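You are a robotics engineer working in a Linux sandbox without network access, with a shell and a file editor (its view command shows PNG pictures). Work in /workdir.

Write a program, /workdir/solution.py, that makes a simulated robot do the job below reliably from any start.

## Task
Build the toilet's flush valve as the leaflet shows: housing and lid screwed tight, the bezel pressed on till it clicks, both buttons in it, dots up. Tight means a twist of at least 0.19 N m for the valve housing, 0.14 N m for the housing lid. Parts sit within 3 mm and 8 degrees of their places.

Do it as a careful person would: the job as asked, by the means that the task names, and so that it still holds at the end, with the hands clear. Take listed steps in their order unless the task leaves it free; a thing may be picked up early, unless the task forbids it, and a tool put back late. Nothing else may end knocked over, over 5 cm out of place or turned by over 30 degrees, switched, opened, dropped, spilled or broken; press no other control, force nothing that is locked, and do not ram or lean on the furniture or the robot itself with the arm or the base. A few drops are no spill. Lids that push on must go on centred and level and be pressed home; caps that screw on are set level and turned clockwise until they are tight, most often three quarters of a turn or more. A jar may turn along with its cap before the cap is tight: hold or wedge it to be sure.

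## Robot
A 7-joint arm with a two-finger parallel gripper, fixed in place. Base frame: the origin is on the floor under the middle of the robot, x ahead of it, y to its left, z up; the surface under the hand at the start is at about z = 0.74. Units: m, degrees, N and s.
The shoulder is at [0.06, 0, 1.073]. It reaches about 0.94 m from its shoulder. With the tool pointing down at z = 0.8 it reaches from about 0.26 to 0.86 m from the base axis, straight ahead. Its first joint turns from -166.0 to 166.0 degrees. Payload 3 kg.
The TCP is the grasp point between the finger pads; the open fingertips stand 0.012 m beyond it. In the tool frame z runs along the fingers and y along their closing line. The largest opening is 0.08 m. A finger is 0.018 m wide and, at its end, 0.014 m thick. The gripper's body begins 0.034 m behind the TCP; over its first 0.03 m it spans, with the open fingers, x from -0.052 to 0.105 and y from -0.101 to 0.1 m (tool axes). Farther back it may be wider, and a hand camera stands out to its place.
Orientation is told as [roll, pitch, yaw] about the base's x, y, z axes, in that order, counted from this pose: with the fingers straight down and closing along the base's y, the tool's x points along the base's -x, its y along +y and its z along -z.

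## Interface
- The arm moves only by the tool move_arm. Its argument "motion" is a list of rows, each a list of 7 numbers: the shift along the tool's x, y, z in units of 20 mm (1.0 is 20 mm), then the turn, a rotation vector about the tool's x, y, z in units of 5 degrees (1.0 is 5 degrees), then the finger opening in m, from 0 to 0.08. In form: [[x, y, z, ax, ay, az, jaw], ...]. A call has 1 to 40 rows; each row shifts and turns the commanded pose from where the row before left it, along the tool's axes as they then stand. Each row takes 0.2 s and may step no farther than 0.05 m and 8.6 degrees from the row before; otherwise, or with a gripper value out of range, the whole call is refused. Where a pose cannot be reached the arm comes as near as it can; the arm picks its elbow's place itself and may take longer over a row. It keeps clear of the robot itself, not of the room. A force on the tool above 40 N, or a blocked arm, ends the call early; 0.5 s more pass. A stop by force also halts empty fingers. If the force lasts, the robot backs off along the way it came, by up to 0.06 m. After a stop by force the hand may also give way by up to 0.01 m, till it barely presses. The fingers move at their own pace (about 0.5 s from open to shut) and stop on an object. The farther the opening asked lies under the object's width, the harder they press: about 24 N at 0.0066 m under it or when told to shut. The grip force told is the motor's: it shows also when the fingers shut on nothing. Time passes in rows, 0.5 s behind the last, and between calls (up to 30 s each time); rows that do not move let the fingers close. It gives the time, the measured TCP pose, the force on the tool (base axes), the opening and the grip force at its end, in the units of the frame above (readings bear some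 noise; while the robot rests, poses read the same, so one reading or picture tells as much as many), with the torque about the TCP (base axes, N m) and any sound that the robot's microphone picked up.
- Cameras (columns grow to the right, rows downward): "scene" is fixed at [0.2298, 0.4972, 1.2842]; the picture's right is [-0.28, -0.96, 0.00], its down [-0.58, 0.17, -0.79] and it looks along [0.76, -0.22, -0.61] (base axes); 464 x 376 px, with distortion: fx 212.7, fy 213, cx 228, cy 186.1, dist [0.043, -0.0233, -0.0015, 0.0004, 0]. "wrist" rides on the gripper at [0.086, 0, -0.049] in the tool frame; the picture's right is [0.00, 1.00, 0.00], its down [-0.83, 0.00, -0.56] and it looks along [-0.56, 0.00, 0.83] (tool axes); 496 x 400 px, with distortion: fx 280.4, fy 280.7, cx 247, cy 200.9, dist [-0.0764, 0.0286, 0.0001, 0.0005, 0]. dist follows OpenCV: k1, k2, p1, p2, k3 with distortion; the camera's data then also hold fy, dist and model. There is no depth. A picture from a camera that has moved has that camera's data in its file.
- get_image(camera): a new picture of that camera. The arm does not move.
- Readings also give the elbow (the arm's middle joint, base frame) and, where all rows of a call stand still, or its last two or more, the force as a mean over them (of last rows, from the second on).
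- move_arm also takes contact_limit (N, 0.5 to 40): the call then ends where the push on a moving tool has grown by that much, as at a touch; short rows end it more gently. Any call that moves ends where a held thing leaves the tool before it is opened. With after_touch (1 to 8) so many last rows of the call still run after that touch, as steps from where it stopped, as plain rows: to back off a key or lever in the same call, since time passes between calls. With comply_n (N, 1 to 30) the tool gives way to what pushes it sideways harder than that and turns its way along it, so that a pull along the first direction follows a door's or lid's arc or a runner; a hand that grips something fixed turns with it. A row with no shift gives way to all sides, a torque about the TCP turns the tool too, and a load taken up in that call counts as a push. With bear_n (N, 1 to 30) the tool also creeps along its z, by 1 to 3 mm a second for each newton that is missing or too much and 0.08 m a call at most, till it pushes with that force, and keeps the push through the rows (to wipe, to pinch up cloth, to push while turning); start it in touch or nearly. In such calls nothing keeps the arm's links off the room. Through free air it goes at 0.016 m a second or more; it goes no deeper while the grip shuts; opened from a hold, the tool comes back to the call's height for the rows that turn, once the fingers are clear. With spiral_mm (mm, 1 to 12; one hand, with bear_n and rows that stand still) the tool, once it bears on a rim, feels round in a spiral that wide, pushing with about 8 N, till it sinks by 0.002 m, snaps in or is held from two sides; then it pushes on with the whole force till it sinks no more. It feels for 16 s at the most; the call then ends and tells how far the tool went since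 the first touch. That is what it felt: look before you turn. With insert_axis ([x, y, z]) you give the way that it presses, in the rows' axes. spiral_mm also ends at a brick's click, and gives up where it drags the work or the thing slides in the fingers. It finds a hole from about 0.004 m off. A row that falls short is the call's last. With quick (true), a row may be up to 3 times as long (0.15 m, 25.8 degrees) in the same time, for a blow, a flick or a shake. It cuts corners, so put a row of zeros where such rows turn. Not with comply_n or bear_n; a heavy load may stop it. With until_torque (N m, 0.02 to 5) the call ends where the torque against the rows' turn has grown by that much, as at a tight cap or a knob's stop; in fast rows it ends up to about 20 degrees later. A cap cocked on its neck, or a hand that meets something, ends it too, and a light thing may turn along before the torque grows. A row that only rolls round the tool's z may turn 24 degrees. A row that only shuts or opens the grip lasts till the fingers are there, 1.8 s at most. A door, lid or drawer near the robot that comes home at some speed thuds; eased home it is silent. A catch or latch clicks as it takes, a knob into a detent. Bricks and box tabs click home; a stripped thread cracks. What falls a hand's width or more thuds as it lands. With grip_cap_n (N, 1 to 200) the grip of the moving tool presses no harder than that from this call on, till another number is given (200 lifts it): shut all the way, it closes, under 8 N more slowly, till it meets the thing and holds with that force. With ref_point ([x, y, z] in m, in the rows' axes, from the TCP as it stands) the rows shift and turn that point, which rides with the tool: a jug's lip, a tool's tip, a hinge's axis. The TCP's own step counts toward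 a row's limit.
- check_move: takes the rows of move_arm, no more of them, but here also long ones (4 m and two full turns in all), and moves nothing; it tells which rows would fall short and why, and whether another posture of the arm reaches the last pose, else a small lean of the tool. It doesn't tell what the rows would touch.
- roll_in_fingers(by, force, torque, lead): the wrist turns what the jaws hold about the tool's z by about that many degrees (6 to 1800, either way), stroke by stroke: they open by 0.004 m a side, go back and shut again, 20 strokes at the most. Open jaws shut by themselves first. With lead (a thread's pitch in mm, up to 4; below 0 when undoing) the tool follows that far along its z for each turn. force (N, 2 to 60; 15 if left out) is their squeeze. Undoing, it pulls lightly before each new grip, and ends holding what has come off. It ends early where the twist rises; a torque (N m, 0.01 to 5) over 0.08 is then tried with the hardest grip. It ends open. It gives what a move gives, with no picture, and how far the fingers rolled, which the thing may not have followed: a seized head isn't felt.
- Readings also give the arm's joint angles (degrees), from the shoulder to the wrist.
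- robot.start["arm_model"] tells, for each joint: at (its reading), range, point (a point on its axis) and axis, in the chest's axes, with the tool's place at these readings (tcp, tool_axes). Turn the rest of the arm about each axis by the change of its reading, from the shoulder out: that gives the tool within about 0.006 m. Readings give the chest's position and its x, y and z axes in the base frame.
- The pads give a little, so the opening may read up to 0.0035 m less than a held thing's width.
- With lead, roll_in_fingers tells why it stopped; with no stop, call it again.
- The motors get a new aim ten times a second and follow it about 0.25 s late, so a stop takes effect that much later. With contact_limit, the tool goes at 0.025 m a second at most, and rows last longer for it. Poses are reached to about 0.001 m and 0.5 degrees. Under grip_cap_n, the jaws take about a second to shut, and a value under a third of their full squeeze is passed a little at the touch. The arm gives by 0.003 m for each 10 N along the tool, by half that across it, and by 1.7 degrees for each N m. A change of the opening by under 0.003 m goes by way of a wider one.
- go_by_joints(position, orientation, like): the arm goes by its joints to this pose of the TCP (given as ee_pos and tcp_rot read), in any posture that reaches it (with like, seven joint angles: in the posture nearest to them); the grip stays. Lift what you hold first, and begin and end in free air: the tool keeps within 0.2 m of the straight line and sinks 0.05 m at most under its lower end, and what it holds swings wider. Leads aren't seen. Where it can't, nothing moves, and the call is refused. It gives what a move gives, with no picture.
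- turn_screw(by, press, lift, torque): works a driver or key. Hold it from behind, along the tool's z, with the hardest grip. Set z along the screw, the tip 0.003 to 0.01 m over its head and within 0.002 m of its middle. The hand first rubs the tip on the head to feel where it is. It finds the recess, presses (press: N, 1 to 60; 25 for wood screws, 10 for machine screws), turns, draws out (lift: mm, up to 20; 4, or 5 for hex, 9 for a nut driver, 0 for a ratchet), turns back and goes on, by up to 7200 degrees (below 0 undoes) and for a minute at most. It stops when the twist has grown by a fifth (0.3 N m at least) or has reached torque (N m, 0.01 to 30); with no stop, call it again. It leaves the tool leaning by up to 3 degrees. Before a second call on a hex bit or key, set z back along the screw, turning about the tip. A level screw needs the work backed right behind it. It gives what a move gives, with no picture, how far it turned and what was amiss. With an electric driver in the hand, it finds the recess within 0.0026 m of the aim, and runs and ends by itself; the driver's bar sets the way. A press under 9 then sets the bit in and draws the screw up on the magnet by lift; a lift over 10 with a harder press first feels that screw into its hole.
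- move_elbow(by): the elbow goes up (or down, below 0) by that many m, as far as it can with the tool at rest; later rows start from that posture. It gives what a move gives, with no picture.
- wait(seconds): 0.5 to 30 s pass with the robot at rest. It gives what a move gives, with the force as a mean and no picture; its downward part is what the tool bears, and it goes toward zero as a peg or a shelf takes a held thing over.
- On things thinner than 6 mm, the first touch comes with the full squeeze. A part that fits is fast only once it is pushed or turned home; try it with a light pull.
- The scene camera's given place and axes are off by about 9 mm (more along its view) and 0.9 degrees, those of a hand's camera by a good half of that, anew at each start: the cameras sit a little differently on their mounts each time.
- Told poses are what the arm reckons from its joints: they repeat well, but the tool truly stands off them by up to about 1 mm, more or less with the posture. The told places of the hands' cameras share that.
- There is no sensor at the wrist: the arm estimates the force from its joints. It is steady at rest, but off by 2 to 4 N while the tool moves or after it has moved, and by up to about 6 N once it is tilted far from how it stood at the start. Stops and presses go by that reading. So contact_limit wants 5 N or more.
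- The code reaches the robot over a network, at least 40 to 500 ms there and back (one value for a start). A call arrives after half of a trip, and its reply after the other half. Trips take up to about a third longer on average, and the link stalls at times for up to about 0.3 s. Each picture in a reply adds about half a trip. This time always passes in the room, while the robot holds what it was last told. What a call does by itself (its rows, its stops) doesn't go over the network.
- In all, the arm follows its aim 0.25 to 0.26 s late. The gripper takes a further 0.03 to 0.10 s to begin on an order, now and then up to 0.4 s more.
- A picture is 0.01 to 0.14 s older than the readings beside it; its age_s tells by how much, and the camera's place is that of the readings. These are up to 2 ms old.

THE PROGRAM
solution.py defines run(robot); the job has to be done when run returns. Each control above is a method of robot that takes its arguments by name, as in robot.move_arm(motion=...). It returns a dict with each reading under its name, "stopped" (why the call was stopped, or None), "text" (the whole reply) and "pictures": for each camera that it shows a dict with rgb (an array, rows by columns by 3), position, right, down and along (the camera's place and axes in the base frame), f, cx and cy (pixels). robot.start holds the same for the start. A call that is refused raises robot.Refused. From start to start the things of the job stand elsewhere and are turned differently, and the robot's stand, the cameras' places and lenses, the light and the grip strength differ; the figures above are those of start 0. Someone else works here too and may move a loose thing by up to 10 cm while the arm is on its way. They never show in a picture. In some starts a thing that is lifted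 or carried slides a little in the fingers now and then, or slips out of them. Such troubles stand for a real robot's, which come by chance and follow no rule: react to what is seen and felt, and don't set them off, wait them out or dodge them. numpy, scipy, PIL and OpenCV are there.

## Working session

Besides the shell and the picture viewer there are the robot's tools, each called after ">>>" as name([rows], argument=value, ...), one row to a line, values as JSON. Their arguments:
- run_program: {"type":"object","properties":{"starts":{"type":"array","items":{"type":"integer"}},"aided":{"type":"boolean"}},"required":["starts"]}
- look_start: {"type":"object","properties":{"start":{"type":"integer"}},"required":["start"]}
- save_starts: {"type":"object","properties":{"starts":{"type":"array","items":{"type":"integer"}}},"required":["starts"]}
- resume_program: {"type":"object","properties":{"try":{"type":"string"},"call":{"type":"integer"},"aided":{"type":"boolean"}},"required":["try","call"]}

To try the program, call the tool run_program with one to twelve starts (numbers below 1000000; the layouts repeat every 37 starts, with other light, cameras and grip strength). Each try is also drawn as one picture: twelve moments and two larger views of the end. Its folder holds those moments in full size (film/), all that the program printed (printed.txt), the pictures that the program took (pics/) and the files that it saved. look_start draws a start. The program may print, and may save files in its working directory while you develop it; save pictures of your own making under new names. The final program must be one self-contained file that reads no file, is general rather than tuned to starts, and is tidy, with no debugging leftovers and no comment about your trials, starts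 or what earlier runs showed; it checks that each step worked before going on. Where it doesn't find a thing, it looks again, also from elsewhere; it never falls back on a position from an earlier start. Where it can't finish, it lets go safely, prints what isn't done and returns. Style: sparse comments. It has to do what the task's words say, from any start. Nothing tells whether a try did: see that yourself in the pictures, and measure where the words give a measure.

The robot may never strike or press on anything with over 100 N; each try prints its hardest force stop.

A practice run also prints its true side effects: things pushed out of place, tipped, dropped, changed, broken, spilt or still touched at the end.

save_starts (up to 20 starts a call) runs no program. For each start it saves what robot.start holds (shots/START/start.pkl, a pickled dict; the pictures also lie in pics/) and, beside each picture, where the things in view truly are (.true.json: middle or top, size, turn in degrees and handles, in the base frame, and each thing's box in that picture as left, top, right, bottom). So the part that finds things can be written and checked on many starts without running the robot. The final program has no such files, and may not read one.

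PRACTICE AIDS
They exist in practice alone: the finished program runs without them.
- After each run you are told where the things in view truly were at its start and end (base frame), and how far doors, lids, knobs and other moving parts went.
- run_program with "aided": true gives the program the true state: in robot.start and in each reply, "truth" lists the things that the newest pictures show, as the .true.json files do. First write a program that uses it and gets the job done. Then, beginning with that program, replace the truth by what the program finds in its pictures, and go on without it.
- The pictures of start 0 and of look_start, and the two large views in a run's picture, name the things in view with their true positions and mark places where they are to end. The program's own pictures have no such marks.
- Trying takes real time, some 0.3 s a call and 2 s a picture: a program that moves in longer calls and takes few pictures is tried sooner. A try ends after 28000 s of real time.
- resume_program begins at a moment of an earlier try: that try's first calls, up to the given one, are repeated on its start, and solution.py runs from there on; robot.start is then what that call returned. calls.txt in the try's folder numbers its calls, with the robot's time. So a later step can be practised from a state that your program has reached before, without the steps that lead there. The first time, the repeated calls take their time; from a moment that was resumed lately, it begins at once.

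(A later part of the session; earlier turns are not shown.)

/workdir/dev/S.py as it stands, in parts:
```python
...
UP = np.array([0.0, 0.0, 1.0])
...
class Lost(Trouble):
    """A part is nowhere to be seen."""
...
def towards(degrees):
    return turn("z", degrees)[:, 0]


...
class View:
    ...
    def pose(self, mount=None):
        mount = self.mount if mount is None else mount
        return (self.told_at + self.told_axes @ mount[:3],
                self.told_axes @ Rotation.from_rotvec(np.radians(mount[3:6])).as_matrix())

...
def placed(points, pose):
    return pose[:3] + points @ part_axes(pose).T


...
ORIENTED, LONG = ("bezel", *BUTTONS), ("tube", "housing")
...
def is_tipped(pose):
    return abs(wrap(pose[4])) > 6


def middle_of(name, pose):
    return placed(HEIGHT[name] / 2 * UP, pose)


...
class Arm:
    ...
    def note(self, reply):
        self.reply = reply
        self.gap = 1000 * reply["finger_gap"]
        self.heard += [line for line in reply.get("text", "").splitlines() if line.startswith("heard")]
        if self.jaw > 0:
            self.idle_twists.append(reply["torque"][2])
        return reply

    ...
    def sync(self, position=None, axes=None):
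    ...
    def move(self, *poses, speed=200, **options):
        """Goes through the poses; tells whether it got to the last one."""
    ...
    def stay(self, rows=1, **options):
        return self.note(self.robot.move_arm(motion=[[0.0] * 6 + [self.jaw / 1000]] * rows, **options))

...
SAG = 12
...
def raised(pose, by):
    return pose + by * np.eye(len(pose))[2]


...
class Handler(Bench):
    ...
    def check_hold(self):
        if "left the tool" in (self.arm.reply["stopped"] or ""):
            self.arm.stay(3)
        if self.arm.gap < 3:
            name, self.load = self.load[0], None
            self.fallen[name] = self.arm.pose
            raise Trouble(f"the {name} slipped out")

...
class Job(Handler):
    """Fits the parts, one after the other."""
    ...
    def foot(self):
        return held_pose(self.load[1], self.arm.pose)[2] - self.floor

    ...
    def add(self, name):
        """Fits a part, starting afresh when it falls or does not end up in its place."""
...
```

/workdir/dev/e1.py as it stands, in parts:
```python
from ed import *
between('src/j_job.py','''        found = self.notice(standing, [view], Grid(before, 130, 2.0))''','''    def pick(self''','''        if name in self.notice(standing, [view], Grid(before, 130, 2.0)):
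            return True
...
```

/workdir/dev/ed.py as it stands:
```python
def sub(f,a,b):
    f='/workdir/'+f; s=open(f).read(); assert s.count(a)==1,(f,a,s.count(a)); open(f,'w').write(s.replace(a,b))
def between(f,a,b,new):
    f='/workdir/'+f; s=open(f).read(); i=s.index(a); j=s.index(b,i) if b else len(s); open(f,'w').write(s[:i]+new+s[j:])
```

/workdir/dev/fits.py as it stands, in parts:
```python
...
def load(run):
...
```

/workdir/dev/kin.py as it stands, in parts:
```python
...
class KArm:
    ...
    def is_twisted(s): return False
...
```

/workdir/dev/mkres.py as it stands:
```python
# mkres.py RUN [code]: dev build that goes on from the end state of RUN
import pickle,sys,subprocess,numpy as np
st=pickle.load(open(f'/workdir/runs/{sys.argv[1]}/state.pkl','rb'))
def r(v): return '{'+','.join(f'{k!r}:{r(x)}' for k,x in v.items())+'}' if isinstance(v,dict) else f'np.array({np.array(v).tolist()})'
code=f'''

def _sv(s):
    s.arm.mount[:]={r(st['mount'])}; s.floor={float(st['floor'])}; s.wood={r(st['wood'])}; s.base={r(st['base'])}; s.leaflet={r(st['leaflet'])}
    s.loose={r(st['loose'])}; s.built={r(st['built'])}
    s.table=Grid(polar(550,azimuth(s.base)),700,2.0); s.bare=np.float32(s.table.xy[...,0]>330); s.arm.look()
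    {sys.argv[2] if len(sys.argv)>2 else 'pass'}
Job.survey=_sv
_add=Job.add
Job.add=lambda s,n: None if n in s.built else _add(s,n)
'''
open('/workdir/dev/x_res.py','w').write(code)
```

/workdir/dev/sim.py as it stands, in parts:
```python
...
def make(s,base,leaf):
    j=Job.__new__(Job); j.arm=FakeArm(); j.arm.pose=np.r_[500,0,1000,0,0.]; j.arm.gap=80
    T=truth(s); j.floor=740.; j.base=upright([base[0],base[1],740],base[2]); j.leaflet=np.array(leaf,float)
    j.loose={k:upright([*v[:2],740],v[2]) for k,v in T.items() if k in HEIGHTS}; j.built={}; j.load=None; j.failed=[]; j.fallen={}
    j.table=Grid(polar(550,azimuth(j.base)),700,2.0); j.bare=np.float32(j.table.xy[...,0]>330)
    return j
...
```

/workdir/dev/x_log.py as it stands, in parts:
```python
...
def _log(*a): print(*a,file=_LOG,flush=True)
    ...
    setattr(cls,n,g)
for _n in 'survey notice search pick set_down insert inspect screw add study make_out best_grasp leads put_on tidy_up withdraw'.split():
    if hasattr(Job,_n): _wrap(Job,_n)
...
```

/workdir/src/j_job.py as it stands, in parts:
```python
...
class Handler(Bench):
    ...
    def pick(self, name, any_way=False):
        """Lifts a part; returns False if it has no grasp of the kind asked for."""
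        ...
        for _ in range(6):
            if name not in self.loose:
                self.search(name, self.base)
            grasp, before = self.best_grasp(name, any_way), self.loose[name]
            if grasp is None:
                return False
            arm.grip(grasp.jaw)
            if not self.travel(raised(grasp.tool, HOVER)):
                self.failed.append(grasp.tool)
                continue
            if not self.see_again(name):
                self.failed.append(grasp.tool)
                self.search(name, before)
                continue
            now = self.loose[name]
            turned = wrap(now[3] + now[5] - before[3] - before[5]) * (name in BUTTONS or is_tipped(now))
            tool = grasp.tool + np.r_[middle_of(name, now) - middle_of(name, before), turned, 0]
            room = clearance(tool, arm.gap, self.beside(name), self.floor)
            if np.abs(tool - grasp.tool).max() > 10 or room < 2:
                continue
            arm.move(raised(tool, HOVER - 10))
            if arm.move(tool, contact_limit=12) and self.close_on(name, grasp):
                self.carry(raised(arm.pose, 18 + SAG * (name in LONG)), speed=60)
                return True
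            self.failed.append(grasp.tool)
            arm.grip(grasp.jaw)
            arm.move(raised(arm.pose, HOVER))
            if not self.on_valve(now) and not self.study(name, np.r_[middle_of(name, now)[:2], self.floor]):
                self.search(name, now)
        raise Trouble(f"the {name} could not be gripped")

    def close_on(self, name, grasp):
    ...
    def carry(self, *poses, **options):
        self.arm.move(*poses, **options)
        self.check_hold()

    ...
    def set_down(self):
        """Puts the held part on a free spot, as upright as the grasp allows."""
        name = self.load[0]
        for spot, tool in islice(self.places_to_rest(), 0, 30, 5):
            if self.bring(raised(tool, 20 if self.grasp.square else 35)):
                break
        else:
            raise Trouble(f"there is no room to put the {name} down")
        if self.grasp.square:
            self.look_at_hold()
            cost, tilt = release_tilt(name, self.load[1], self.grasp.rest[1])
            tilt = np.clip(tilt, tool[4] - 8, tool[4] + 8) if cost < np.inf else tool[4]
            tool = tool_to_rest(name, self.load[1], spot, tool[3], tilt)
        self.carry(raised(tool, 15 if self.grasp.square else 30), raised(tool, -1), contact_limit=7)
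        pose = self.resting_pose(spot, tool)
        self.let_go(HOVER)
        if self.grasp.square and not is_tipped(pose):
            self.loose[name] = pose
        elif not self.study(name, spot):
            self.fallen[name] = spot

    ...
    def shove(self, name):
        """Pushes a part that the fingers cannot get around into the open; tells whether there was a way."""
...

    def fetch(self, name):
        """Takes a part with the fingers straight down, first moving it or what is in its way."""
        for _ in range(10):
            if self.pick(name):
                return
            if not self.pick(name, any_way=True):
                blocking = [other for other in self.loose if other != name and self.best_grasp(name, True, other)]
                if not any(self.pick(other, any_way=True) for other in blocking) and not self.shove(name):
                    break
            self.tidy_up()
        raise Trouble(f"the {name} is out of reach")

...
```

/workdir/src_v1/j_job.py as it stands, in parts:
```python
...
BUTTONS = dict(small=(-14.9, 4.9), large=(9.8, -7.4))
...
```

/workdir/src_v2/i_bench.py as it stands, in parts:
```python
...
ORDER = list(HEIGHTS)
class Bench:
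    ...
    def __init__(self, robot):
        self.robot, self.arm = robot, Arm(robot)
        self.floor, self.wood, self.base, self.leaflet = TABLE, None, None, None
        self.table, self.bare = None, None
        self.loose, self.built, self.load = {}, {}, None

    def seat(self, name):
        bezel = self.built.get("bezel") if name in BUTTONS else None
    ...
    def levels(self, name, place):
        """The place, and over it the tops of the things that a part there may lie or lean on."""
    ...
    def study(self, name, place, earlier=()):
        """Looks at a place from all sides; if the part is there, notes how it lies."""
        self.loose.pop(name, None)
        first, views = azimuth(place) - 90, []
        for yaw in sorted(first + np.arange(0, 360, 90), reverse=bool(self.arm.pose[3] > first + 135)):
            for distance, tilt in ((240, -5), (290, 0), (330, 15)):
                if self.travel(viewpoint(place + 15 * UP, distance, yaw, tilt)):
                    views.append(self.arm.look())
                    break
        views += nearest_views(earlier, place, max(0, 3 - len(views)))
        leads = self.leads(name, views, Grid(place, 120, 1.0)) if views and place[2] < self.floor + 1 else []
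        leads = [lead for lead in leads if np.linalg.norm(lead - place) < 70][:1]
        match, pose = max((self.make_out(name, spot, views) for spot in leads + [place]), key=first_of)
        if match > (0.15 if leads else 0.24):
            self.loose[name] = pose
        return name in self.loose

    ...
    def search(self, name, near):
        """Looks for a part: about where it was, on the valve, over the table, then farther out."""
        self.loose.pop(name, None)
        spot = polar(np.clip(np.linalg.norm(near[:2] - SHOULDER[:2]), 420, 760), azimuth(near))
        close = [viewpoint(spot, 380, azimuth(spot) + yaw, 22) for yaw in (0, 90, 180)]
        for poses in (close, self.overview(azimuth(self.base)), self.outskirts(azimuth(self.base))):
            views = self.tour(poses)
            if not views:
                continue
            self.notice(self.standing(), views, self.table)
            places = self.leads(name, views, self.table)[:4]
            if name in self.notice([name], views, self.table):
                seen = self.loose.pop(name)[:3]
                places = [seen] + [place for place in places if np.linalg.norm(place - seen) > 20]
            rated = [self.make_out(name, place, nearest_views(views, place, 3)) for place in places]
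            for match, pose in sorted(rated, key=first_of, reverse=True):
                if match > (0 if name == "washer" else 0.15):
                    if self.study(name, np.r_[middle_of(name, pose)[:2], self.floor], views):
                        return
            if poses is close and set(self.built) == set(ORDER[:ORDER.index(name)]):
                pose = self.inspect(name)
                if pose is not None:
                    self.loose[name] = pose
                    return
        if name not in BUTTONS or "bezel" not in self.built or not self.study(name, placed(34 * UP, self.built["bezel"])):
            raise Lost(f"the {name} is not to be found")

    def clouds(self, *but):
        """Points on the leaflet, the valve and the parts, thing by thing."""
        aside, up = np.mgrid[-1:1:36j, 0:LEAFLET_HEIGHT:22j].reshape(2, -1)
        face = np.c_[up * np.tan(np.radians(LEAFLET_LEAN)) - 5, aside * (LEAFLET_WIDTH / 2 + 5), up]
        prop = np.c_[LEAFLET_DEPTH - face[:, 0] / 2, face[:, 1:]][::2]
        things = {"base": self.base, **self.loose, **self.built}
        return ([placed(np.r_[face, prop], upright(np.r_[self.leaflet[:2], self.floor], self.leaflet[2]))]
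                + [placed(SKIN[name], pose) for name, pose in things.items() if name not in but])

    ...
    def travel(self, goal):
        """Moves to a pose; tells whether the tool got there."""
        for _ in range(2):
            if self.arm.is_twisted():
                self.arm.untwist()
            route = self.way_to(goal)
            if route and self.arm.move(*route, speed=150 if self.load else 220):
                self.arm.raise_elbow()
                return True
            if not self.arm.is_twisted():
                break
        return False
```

View /workdir/view/a.png

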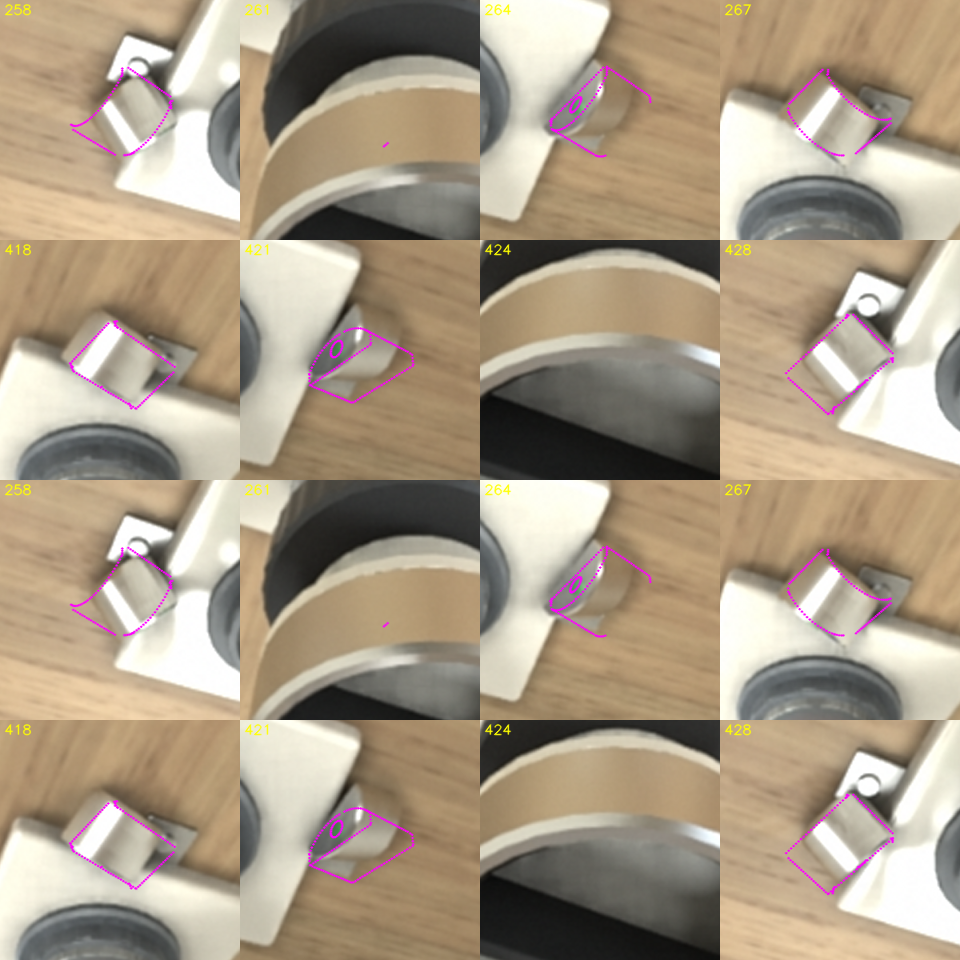

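```bash
cd /workdir/dev; python3 - <<'E'
from ed import *
sub('src/i_bench.py',"        self.loose, self.built, self.load = {}, {}, None\n","        self.loose, self.built, self.load = {}, {}, None\n        self.sureness, self.doubts = {}, []\n")
sub('src/i_bench.py',"""            self.loose[name] = pose
        return name in self.loose
""","""            self.loose[name], self.sureness[name] = pose, match
        elif leads and match > 0.08:
            self.doubts.append((match, pose))
        return name in self.loose
""")
sub('src/i_bench.py',"""        self.loose.pop(name, None)
        spot = polar""","""        self.loose.pop(name, None)
        self.doubts.clear()
        spot = polar""")
sub('src/i_bench.py','(0 if name == "washer" else 0.15)','(0 if name == "washer" else 0.12)')
between('src/i_bench.py','''        if name not in BUTTONS or "bezel" not in self.built''',"    def clouds(",'''        if name in BUTTONS and "bezel" in self.built and self.study(name, placed(34 * UP, self.built["bezel"])):
            return
        if not self.doubts:
            raise Lost(f"the {name} is not to be found")
        self.sureness[name], self.loose[name] = max(self.doubts, key=first_of)

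''')
sub('src/j_job.py',"""            if arm.move(tool, contact_limit=12) and self.close_on(name, grasp):
                self.carry(raised(arm.pose, 18 + SAG * (name in LONG)), speed=60)
                return True
            self.failed.append(grasp.tool)
""","""            self.failed.append(grasp.tool)
            if arm.move(tool, contact_limit=12) and self.close_on(name, grasp):
                self.carry(raised(arm.pose, 18 + SAG * (name in LONG)), speed=60)
                self.failed.pop()
                return True
""")
sub('src/j_job.py',"""    def fetch(self, name):
""",'''    def is_awkward(self, name):
        """Whether a part leans by the plate in a way that neither the pictures nor the fingers have mastered."""
        part = self.loose[name]
        place = np.r_[middle_of(name, part)[:2], self.floor]
        missed = any(np.linalg.norm(tool[:2] - place[:2]) < 25 for tool in self.failed)
        return is_tipped(part) and len(self.levels(name, place)) > 1 and (missed or self.sureness[name] < 0.2)

    def fetch(self, name):
''')
sub('src/j_job.py',"""        for _ in range(10):
            if self.pick(name):
                return
""","""        for attempt in range(10):
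            if self.pick(name):
                return
            if attempt % 3 < 2 and self.is_awkward(name) and self.shove(name):
                continue
""")
sub('dev/sim.py',"j.fallen={}","j.fallen={}; j.sureness={n:1 for n in ORDER}")
sub('dev/x_log.py',"tidy_up withdraw'","tidy_up withdraw shove'")
sub('dev/mkres.py',"s.loose={r(st['loose'])};","s.sureness={{n:1 for n in ORDER}}; s.loose={r(st['loose'])};")
E
python3 mkres.py 029_start37 "s.fallen['small']=np.array([630,230,740.])"; python3 build.py x_log.py x_res.py; sed -n '630,640p' ../runs/029_start37/calls.txt
```

```text
630 1288.0 s move_arm
631 1289.8 s move_arm
632 1290.7 s move_arm
633 1290.8 s get_image
634 1292.2 s move_arm
635 1293.4 s move_arm
636 1295.1 s move_arm
637 1298.5 s move_arm
638 1299.3 s move_arm
639 1299.5 s get_image
640 1303.1 s move_arm
```

>>> resume_program(try="029_start37", call=642)

```text
start 37: the program ran to its end; ended at 3725 s after 918 calls; force stops 5, the hardest at 59 N; side effects: fv housing on the floor; fv lid on the floor; picture: runs/030_start37/film.png
truly, at the start (base frame, m): seal washer middle [0.584, 0.014, 0.744], turned 7.0 degrees; overflow tube middle [0.637, 0.313, 0.784], turned -166.0 degrees; blue float middle [0.546, 0.518, 0.755], turned -157.0 degrees; green float middle [0.557, 0.272, 0.75], turned -138.0 degrees; large flush button middle [0.777, -0.094, 0.753], turned -15.0 degrees; small flush button middle [0.639, 0.376, 0.753], turned -132.0 degrees; valve housing middle [0.778, -0.008, 0.786], turned 154.0 degrees; housing lid middle [0.783, 0.217, 0.757], turned 145.0 degrees; button bezel middle [0.775, 0.363, 0.757], turned 35.0 degrees
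truly, at the end (base frame, m): seal washer middle [0.65, 0.149, 0.774], turned -12.0 degrees; overflow tube middle [0.651, 0.15, 0.822], turned -138.0 degrees; blue float middle [0.65, 0.15, 0.798], turned -131.0 degrees; green float middle [0.651, 0.15, 0.823], turned -108.0 degrees; large flush button middle [0.777, -0.094, 0.753], turned -15.0 degrees; small flush button middle [0.603, 0.361, 0.753], turned -64.0 degrees; button bezel middle [0.48, 0.392, 0.757], turned -25.0 degrees
#245 the small could not be gripped
#373 the small could not be gripped
#509 the small could not be gripped
#637 the small could not be gripped
#769 the small could not be gripped
#901 the small could not be gripped
#917 the small slipped out
#917 the small slipped out
Stopped: the small slipped out. Not fitted: small, large.
```

View /workdir/runs/030_start37/film.png

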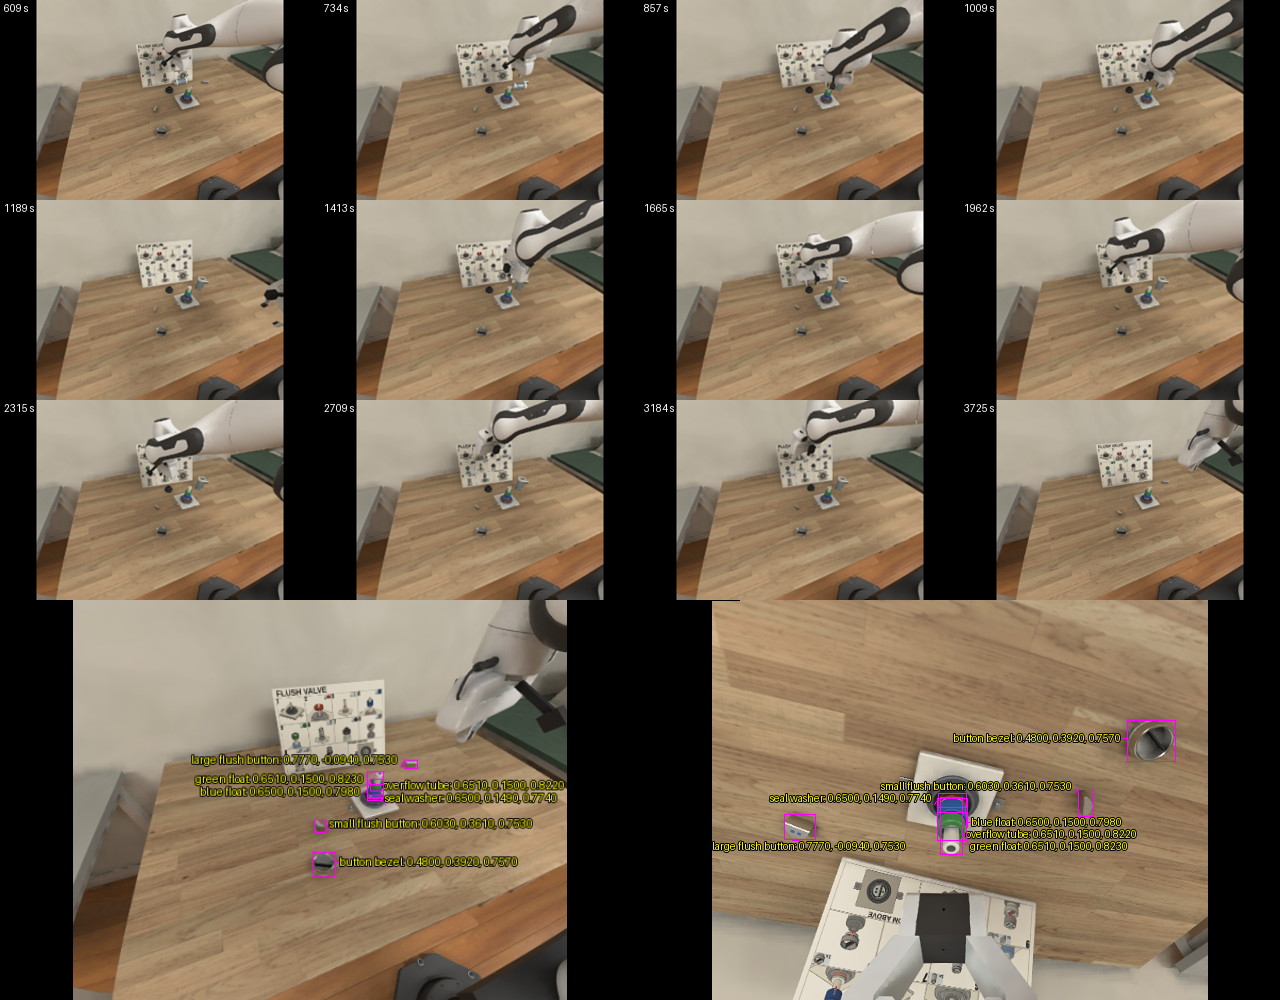

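```bash
cd /workdir/dev; grep -n "force" ../runs/030_start37/log.txt | grep -v "as much as was asked" | cut -c1-250 | head; grep -v "^  #\|fit@" ../runs/030_start37/log.txt | cut -c1-150 | head -40; sed -n '640,645p' ../runs/030_start37/calls.txt
```

```text
911:  #912 t=3696 mv26  [736.3  -8.6 855.1] [  1.   1. 159.] F [ 2. -2.  2.] Tz -0.4 gap 31.6 22.6 stopped in row 26: the force on the tool passed its limit at 59 N (the readings are from after the stop); the commanded pose is now the measured one
912:  #913 t=3705 mv22  [652.1 357.7 855. ] [   0.   -1. -149.] F [ 1. -2. -1.] Tz -0.3 gap 31.6 23.8 stopped in row 22: the force on the tool passed its limit at 40 N (the readings are from after the stop); the commanded pose is now the measured one
913:  #914 t=3709 mv5  [623.5 359.8 854.6] [   0.    0. -148.] F [ 0. -2.  3.] Tz -0.32 gap 31.6 23.4 stopped in row 5: the force on the tool passed its limit at 40 N (the readings are from after the stop); the commanded pose is now the measured one
914:  #915 t=3712 mv5  [599.  359.3 854.7] [   0.    0. -146.] F [ 1. -2.  4.] Tz -0.38 gap 31.6 22.7 stopped in row 5: the force on the tool passed its limit at 44 N (the readings are from after the stop); the commanded pose is now the measured one
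> add small 
> tidy_up 
> search small 
    noticed
    leads [472. 406.] [782. 217.] [460. -24.] [393. -13.] [424. -16.] [638. 380.] [692. 179.] [381. 453.] [416. -54.] [810. -61.]
    noticed small[639.2 375.7 227.2]
    made out q=0.38 [639. 376. 754.] [  0.   0. 227.]
    made out q=0.33 [470. 401. 748.] [145.  90.   0.]
    made out q=0.23 [775. 226. 754.] [194. 180.   0.]
> study small 
    leads [638. 375.]
    made out q=0.41 [639. 376. 754.] [  0.   0. 228.]
    made out q=0.41 [639. 376. 754.] [  0.   0. 228.]
    studied small True (array([639. , 376.2, 753.5]), array([  0.,   0., 228.])) truth []
> put_on small 
    grasp 0 [770. -91. 770. -15.   0.] True [0. 0. 0.]
> pick small 
    grasp 0 [636. 373. 770.  48.   0.] True [  0.   0. 180.]
    noticed small[639.3 376.5 228.4]
> insert small 
> inspect small 
> tidy_up 
> search small 
    noticed large[776.8 -93.2 345. ]
    leads [469. 410.] [782. 217.] [685. 406.] [ 510. -284.] [ 409. -108.] [426. -26.] [488. 369.] [374. 132.] [467.   8.]
    noticed
    made out q=0.30 [480. 410. 748.] [337. -90.  -0.]
    made out q=0.26 [768. 222. 754.] [202. 180.   0.]
    made out q=0.38 [685. 414. 748.] [ 5. 90.  0.]
> study small 
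    leads [684. 413.]
    made out q=0.28 [685. 417. 748.] [181.  90.   0.]
    made out q=0.29 [685. 417. 748.] [182.  90.   0.]
    studied small True (array([684.8, 417. , 748.1]), array([182.,  90.,   0.])) truth []
> put_on small 
    grasp 0 [770. -91. 770. -15.   0.] True [  0.   0. 360.]
> pick small 
> pick small {'any_way': True}
    grasp 7 [678. 417. 758.   2. -32.] True [   0.    0. -180.]
    noticed
640 1290.5 s move_arm
641 1291.4 s move_arm
642 1291.5 s get_image
643 1292.5 s move_arm
644 1292.7 s get_image
645 1294.1 s move_arm
```

```bash
cd /workdir/dev; python3 - <<'E'
from ed import *
sub('src/i_bench.py',"""            if not self.arm.is_twisted():
                break
""","""            if route and "force" in (self.arm.reply["stopped"] or ""):
                self.arm.move(raised(self.arm.pose, 80), speed=60)
            elif not self.arm.is_twisted():
                break
""")
E
cat > x_drop2.py <<'E'


import sys as _sys2
_DROPPED=set(); _RNG=[]
_bring=Job.bring
def _br(s,goal):
    name=s.load[0]
    if not _RNG: _RNG.append(np.random.default_rng(int(s.robot.start['pictures']['wrist']['rgb'].astype(np.int64).sum())))
    rng=_RNG[0]
    if _sys2._getframe(1).f_code.co_name=='line_up' and name not in _DROPPED:
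        _DROPPED.add(name)
        if rng.random()<(0.6 if name in BUTTONS else 0 if name=='washer' else 0.25):
            g=goal+np.r_[rng.uniform(10,85)*towards(rng.uniform(0,360)),0,0]
            if _bring(s,g):
                s.arm.note(s.robot.move_arm(motion=[[0.0]*6+[min(0.08,(s.arm.gap+12)/1000)]]*3)); s.arm.sync()
                _log('** dropped',name,0,s.arm.pose,'from valve',np.linalg.norm(s.arm.pose[:2]-s.base[:2]).round(),'foot',round(s.foot()))
                s.arm.move(raised(s.arm.pose,45)); s.arm.stay(4)
                s.check_hold()
    return _bring(s,goal)
Job.bring=_br
E
python3 build.py x_log.py x_drop2.py; cat dr.py; export OMP_NUM_THREADS=1; timeout 500 python3 kin.py - 0 1 > /tmp/k.txt 2>&1; grep -c " ok" /tmp/k.txt; grep -v " ok" /tmp/k.txt | cut -c1-200
```

```text
import glob,re,sys
for f in sorted(glob.glob(f'/workdir/runs/{sys.argv[1]}/log.txt')):
    L=open(f).read().split('\n')
    for i,l in enumerate(L):
        if l.startswith('** dropped'):
            n=l.split()[2]; out=[]
            for m in L[i+1:]:
                if m.startswith('> add') or m.startswith('> withdraw'): break
                if m.startswith('    studied'): out.append(re.sub(r'array|truth.*|\s+studied \w+|[(),]','',m).replace('. ',' ').replace('  ',' ').strip()[:52])
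                if m.startswith('> set_down'): out.append('SD')
                if m.startswith('!!') and 'slipped' not in m: out.append(m[11:40])
            print(f.split('/')[3][9:],n,l[l.index('from valve')+11:],'|',' ; '.join(out)[:170])
37
```

>>> run_program(starts=[54,55,56,57,58,59,61,62])

```text
start 54: the program ran to its end; ended at 1276 s after 671 calls; force stops 0; side effects: none; picture: runs/031_start54/film.png
truly, at the start (base frame, m): seal washer middle [0.679, 0.069, 0.744], turned 23.0 degrees; overflow tube middle [0.507, -0.057, 0.784], turned -179.0 degrees; blue float middle [0.534, 0.358, 0.755], turned 111.0 degrees; green float middle [0.597, 0.02, 0.75], turned 8.0 degrees; large flush button middle [0.789, 0.001, 0.753], turned 168.0 degrees; small flush button middle [0.77, 0.355, 0.753], turned 24.0 degrees; valve housing middle [0.606, 0.472, 0.786], turned -57.0 degrees; housing lid middle [0.686, 0.338, 0.757], turned 37.0 degrees; button bezel middle [0.712, 0.538, 0.757], turned 79.0 degrees
truly, at the end (base frame, m): seal washer middle [0.6, 0.201, 0.774], turned 22.0 degrees; blue float middle [0.6, 0.2, 0.798], turned 110.0 degrees; green float middle [0.6, 0.2, 0.823], turned 6.0 degrees; large flush button middle [0.6, 0.19, 0.892], turned -90.0 degrees; small flush button middle [0.6, 0.215, 0.892], turned -90.0 degrees; valve housing middle [0.6, 0.2, 0.806], turned -67.0 degrees; housing lid middle [0.6, 0.2, 0.857], turned 131.0 degrees; button bezel middle [0.6, 0.2, 0.878], turned -90.0 degrees
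#247 the housing slipped out
#367 the lid slipped out
The valve is built.

start 55: the program ran to its end; ended at 891 s after 531 calls; force stops 0; side effects: none; picture: runs/031_start55/film.png
truly, at the start (base frame, m): seal washer middle [0.671, 0.094, 0.744], turned 173.0 degrees; overflow tube middle [0.555, -0.05, 0.784], turned -107.0 degrees; blue float middle [0.686, 0.369, 0.755], turned -142.0 degrees; green float middle [0.73, 0.27, 0.75], turned -93.0 degrees; large flush button middle [0.55, 0.157, 0.753], turned 38.0 degrees; small flush button middle [0.619, 0.379, 0.753], turned 92.0 degrees; valve housing middle [0.441, 0.185, 0.786], turned 9.0 degrees; housing lid middle [0.792, -0.049, 0.757], turned 169.0 degrees; button bezel middle [0.567, 0.654, 0.757], turned 154.0 degrees
truly, at the end (base frame, m): seal washer middle [0.6, 0.25, 0.774], turned 172.0 degrees; blue float middle [0.6, 0.25, 0.798], turned -143.0 degrees; green float middle [0.6, 0.25, 0.823], turned 76.0 degrees; large flush button middle [0.601, 0.24, 0.892], turned -91.0 degrees; small flush button middle [0.6, 0.265, 0.892], turned -90.0 degrees; valve housing middle [0.6, 0.25, 0.806], turned -171.0 degrees; housing lid middle [0.6, 0.25, 0.857], turned 168.0 degrees; button bezel middle [0.6, 0.25, 0.878], turned -90.0 degrees
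#215 the green slipped out
The valve is built.

start 56: the program ran to its end; ended at 1317 s after 736 calls; force stops 0; side effects: none; picture: runs/031_start56/film.png
truly, at the start (base frame, m): seal washer middle [0.666, 0.353, 0.744], turned 160.0 degrees; overflow tube middle [0.648, -0.154, 0.784], turned 10.0 degrees; blue float middle [0.566, 0.176, 0.755], turned 41.0 degrees; green float middle [0.573, -0.135, 0.75], turned -115.0 degrees; large flush button middle [0.75, -0.076, 0.753], turned -100.0 degrees; small flush button middle [0.711, 0.144, 0.753], turned 93.0 degrees; valve housing middle [0.523, 0.291, 0.786], turned 79.0 degrees; housing lid middle [0.731, 0.002, 0.757], turned -54.0 degrees; button bezel middle [0.73, 0.484, 0.757], turned -66.0 degrees
truly, at the end (base frame, m): seal washer middle [0.6, 0.051, 0.774], turned 159.0 degrees; blue float middle [0.6, 0.051, 0.798], turned 57.0 degrees; green float middle [0.6, 0.05, 0.823], turned -85.0 degrees; large flush button middle [0.599, 0.04, 0.892], turned -89.0 degrees; small flush button middle [0.6, 0.065, 0.892], turned -90.0 degrees; valve housing middle [0.6, 0.05, 0.806], turned -106.0 degrees; housing lid middle [0.6, 0.05, 0.857], turned -54.0 degrees; button bezel middle [0.6, 0.05, 0.878], turned -90.0 degrees
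#195 the green slipped out
#455 the bezel slipped out
#542 the small slipped out
#636 the large slipped out
The valve is built.

start 57: the program ran to its end; ended at 580 s after 354 calls; force stops 0; side effects: none; picture: runs/031_start57/film.png
truly, at the start (base frame, m): seal washer middle [0.496, 0.318, 0.744], turned 1.0 degrees; overflow tube middle [0.62, 0.067, 0.784], turned -9.0 degrees; blue float middle [0.632, 0.398, 0.755], turned 87.0 degrees; green float middle [0.482, 0.125, 0.75], turned -143.0 degrees; large flush button middle [0.732, 0.197, 0.753], turned -145.0 degrees; small flush button middle [0.475, 0.191, 0.753], turned -179.0 degrees; valve housing middle [0.707, 0.372, 0.786], turned -79.0 degrees; housing lid middle [0.511, -0.069, 0.757], turned -28.0 degrees; button bezel middle [0.396, 0.392, 0.757], turned -120.0 degrees
truly, at the end (base frame, m): seal washer middle [0.6, 0.2, 0.774], turned -5.0 degrees; overflow tube middle [0.6, 0.2, 0.822], turned -17.0 degrees; blue float middle [0.6, 0.2, 0.798], turned 87.0 degrees; green float middle [0.6, 0.2, 0.823], turned -142.0 degrees; large flush button middle [0.732, 0.197, 0.753], turned -145.0 degrees; small flush button middle [0.642, 0.49, 0.748], turned 115.0 degrees; valve housing middle [0.299, 0.106, 0.768], turned -60.0 degrees; housing lid middle [0.511, -0.069, 0.757], turned -28.0 degrees; button bezel middle [0.396, 0.392, 0.757], turned -120.0 degrees
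#89 the tube slipped out
#273 the housing slipped out
#353 the housing is not to be found
Stopped: the housing is not to be found. Not fitted: housing, lid, bezel, small, large.

start 58: the program ran to its end; ended at 969 s after 588 calls; force stops 0; side effects: none; picture: runs/031_start58/film.png
truly, at the start (base frame, m): seal washer middle [0.457, 0.251, 0.744], turned -12.0 degrees; overflow tube middle [0.48, 0.16, 0.784], turned -164.0 degrees; blue float middle [0.601, 0.291, 0.755], turned -149.0 degrees; green float middle [0.685, -0.262, 0.75], turned 2.0 degrees; large flush button middle [0.599, -0.074, 0.753], turned -160.0 degrees; small flush button middle [0.765, 0.081, 0.753], turned -19.0 degrees; valve housing middle [0.7, 0.32, 0.786], turned -175.0 degrees; housing lid middle [0.694, -0.109, 0.757], turned -49.0 degrees; button bezel middle [0.719, 0.428, 0.757], turned -129.0 degrees
truly, at the end (base frame, m): seal washer middle [0.6, 0.1, 0.774], turned -13.0 degrees; blue float middle [0.6, 0.1, 0.798], turned 17.0 degrees; green float middle [0.6, 0.1, 0.823], turned 0.0 degrees; large flush button middle [0.599, -0.074, 0.753], turned -160.0 degrees; small flush button middle [0.602, 0.093, 0.892], turned 83.0 degrees; valve housing middle [0.6, 0.1, 0.806], turned 3.0 degrees; housing lid middle [0.6, 0.1, 0.857], turned -46.0 degrees; button bezel middle [0.6, 0.1, 0.878], turned -89.0 degrees
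#89 the tube slipped out
#160 the blue slipped out
#343 the lid slipped out
#484 the small slipped out
#587 the small is not to be found
Stopped: the small is not to be found. Not fitted: small, large.

start 59: the program ran to its end; ended at 725 s after 485 calls; force stops 0; side effects: none; picture: runs/031_start59/film.png
truly, at the start (base frame, m): seal washer middle [0.46, 0.361, 0.744], turned 19.0 degrees; overflow tube middle [0.682, -0.095, 0.784], turned -69.0 degrees; blue float middle [0.808, 0.354, 0.755], turned -4.0 degrees; green float middle [0.654, 0.003, 0.75], turned 68.0 degrees; large flush button middle [0.827, 0.094, 0.753], turned -163.0 degrees; small flush button middle [0.766, 0.448, 0.753], turned 89.0 degrees; valve housing middle [0.513, 0.254, 0.786], turned 146.0 degrees; housing lid middle [0.492, -0.052, 0.757], turned 78.0 degrees; button bezel middle [0.723, 0.366, 0.757], turned 132.0 degrees
truly, at the end (base frame, m): seal washer middle [0.699, 0.2, 0.774], turned 19.0 degrees; blue float middle [0.701, 0.2, 0.798], turned 95.0 degrees; green float middle [0.701, 0.201, 0.823], turned 70.0 degrees; large flush button middle [0.7, 0.191, 0.892], turned -89.0 degrees; small flush button middle [0.7, 0.216, 0.892], turned -90.0 degrees; valve housing middle [0.7, 0.2, 0.806], turned -41.0 degrees; housing lid middle [0.7, 0.2, 0.857], turned 77.0 degrees; button bezel middle [0.7, 0.2, 0.878], turned -90.0 degrees
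#163 the blue slipped out
The valve is built.

start 61: the program ran to its end; ended at 731 s after 449 calls; force stops 0; side effects: none; picture: runs/031_start61/film.png
truly, at the start (base frame, m): seal washer middle [0.908, 0.202, 0.744], turned 112.0 degrees; overflow tube middle [0.531, -0.015, 0.784], turned -109.0 degrees; blue float middle [0.587, 0.3, 0.755], turned 59.0 degrees; green float middle [0.726, -0.231, 0.75], turned 156.0 degrees; large flush button middle [0.567, -0.15, 0.753], turned 129.0 degrees; small flush button middle [0.544, 0.181, 0.753], turned -66.0 degrees; valve housing middle [0.635, 0.408, 0.786], turned 87.0 degrees; housing lid middle [0.766, -0.093, 0.757], turned 62.0 degrees; button bezel middle [0.568, 0.062, 0.757], turned 115.0 degrees
truly, at the end (base frame, m): seal washer middle [0.7, 0.05, 0.774], turned 63.0 degrees; blue float middle [0.7, 0.049, 0.798], turned 59.0 degrees; green float middle [0.7, 0.05, 0.823], turned 155.0 degrees; large flush button middle [0.7, 0.041, 0.892], turned -89.0 degrees; small flush button middle [0.699, 0.065, 0.892], turned -89.0 degrees; valve housing middle [0.7, 0.05, 0.806], turned -93.0 degrees; housing lid middle [0.7, 0.05, 0.857], turned 64.0 degrees; button bezel middle [0.7, 0.05, 0.878], turned -90.0 degrees
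The valve is built.

start 62: the program ran to its end; ended at 1264 s after 620 calls; force stops 0; side effects: none; picture: runs/031_start62/film.png
truly, at the start (base frame, m): seal washer middle [0.672, 0.162, 0.744], turned 77.0 degrees; overflow tube middle [0.665, 0.062, 0.784], turned 14.0 degrees; blue float middle [0.574, 0.148, 0.755], turned 124.0 degrees; green float middle [0.507, -0.281, 0.75], turned 20.0 degrees; large flush button middle [0.512, -0.427, 0.753], turned -11.0 degrees; small flush button middle [0.592, 0.259, 0.753], turned -116.0 degrees; valve housing middle [0.534, 0.043, 0.786], turned 34.0 degrees; housing lid middle [0.717, -0.154, 0.757], turned 35.0 degrees; button bezel middle [0.818, 0.096, 0.757], turned 118.0 degrees
truly, at the end (base frame, m): seal washer middle [0.6, -0.1, 0.774], turned 76.0 degrees; blue float middle [0.601, -0.1, 0.798], turned 122.0 degrees; green float middle [0.601, -0.1, 0.823], turned 11.0 degrees; large flush button middle [0.6, -0.109, 0.892], turned -89.0 degrees; small flush button middle [0.6, -0.084, 0.892], turned -90.0 degrees; valve housing middle [0.6, -0.1, 0.806], turned -147.0 degrees; housing lid middle [0.6, -0.1, 0.857], turned 38.0 degrees; button bezel middle [0.6, -0.1, 0.878], turned -90.0 degrees
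#375 the small slipped out
#537 the large slipped out
The valve is built.
```

```bash
cd /workdir/dev; python3 dr.py "031_*"; grep -c "> shove" ../runs/031_*/log.txt; for r in 57 58; do echo == $r; tac ../runs/031_start$r/log.txt | awk '{print} /\*\* dropped/{exit}' | tac | grep -v "^  #" | cut -c1-160 | head -48; done
```

```text
54 housing 77.0 foot 159 | True [623.6 42.9 767.2] [270 90 -0.] ; SD
54 lid 73.0 foot 148 | True [639.4 90 762 ] [ 61 125  0.] ; SD ; True [689.4 47.6 762 ] [ 65 125  0.] ; SD
55 green 41.0 foot 148 | True [488.9 201.3 752.1] [ 0 0 -0.] ; SD
56 bezel 25.0 foot 157 | True [ 583.1 -120.9 765.9] [56 70 0.] ; SD
56 small 75.0 foot 176 | True [581.9 169.9 748.4] [328 -90 -0.] ; SD
56 large 60.0 foot 187 | True [597 169.4 753.5] [186 90  0.] ; SD ; True [607 233.3 753.5] [313 90  0.] ; SD
57 tube 10.0 foot 119 | True [510.5 179.1 762.9] [209 106 -0.] ; SD ; True [467.3 305.4 755.8] [355 97  0.] ; SD
57 housing 53.0 foot 160 | the housing is not to be foun
58 blue 78.0 foot 148 | True [630.5 313.6 756.3] [0 0 0.] ; SD
58 lid 40.0 foot 147 | True [432.9 226.3 758.3] [0 0 1.]
58 small 15.0 foot 176 | False ; False ; the small is not to be found
59 blue 12.0 foot 148 | True [438.3 137.7 756.5] [0 0 1.]
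62 small 32.0 foot 179 | False ; True [499.9 261.1 748.7] [343 -90 -0.] ; SD ; True [517.4 244.2 748.7] [308 -90  0.] ; SD
62 large 78.0 foot 185 | False ; True [643.7 -42.1 768.1] [ 0  0 269.] ; SD
../runs/031_start54/log.txt:0
../runs/031_start55/log.txt:0
../runs/031_start56/log.txt:0
../runs/031_start57/log.txt:0
../runs/031_start58/log.txt:0
../runs/031_start59/log.txt:0
../runs/031_start61/log.txt:0
../runs/031_start62/log.txt:0
== 57
** dropped housing 0 [549.73 185.53 980.2   60.6   -0.  ] from valve 53.0 foot 160
!! trouble the housing slipped out
> tidy_up 
> search housing 
    noticed lid[511.2 -67.6   0. ] bezel[395.9 394.  241.5] large[732.2 198.5 214.6]
    leads [639. 476.]
    noticed
> inspect housing 
    fit@inspect #289 ['housing'] d [ -0.17  -0.41 -12.35  -0.    -0.    -0.  ] q=0.08
    fit@inspect #289 ['housing'] d [ 0.1   0.05  6.74 -0.   -0.   -0.  ] q=0.06
    fit@inspect #289 ['housing'] d [ 0.09  0.07  1.97 -0.   -0.   -0.  ] q=0.05
    fit@inspect #289 ['housing'] d [-0.05  0.43  7.38  0.    0.    0.  ] q=0.05
    fit@inspect #289 ['housing'] d [ 0.13 -0.14  1.07 -0.   -0.   -0.  ] q=0.04
    fit@inspect #289 ['housing'] d [-0.1  -0.14 -9.04 -0.   -0.   -0.  ] q=0.06
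    noticed lid[510.8 -67.6   0. ] bezel[396.2 393.6 239.8] large[732.2 198.7 215.4]
    leads [204. 259.] [327. 121.] [636. 485.] [393. 879.] [592. 154.] [590. 256.] [641. 224.]
    noticed
    made out q=0.08 [661. 490. 769.] [184.  90.  -0.]
    noticed lid[510.7 -67.7   0. ] bezel[396.3 393.3 240.2] large[731.8 198.4 215.6]
    leads [ 827. -508.] [637. 485.]
    noticed
    made out q=0.06 [659. 486. 786.] [  0. 180.   0.]
!! trouble the housing is not to be found
> withdraw 
end cpu 141.194884376
== 58
** dropped small 0 [588.21 108.43 945.87 -88.8    0.1 ] from valve 15.0 foot 176
!! trouble the small slipped out
> tidy_up 
> search small 
    noticed large[599.6 -73.4 200.2]
    leads
    noticed
> inspect small 
    fit@inspect #500 ['small'] d [ 0.15 -0.   -7.01 -0.    0.   -0.36] q=0.25
    fit@inspect #500 ['small'] d [-0.15 -0.11 -5.3  -0.    0.   -7.37] q=0.07
    noticed large[599.4 -73.9 199.6]
    leads [ 257. -232.] [642. 122.]
    noticed
    made out q=0.13 [652. 129. 763.] [109. 190.  -0.]
> study small 
    leads
    made out q=0.10 [654. 128. 766.] [ -5. 180.   0.]
    studied small False  truth []
    noticed large[599.7 -73.5 200.4]
    leads
    noticed
> study small 
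    made out q=0.22 [604.  96. 909.] [106. 180.  -0.]
    studied small False  truth []
!! trouble the small is not to be found
> withdraw 
end cpu 180.4665303
```

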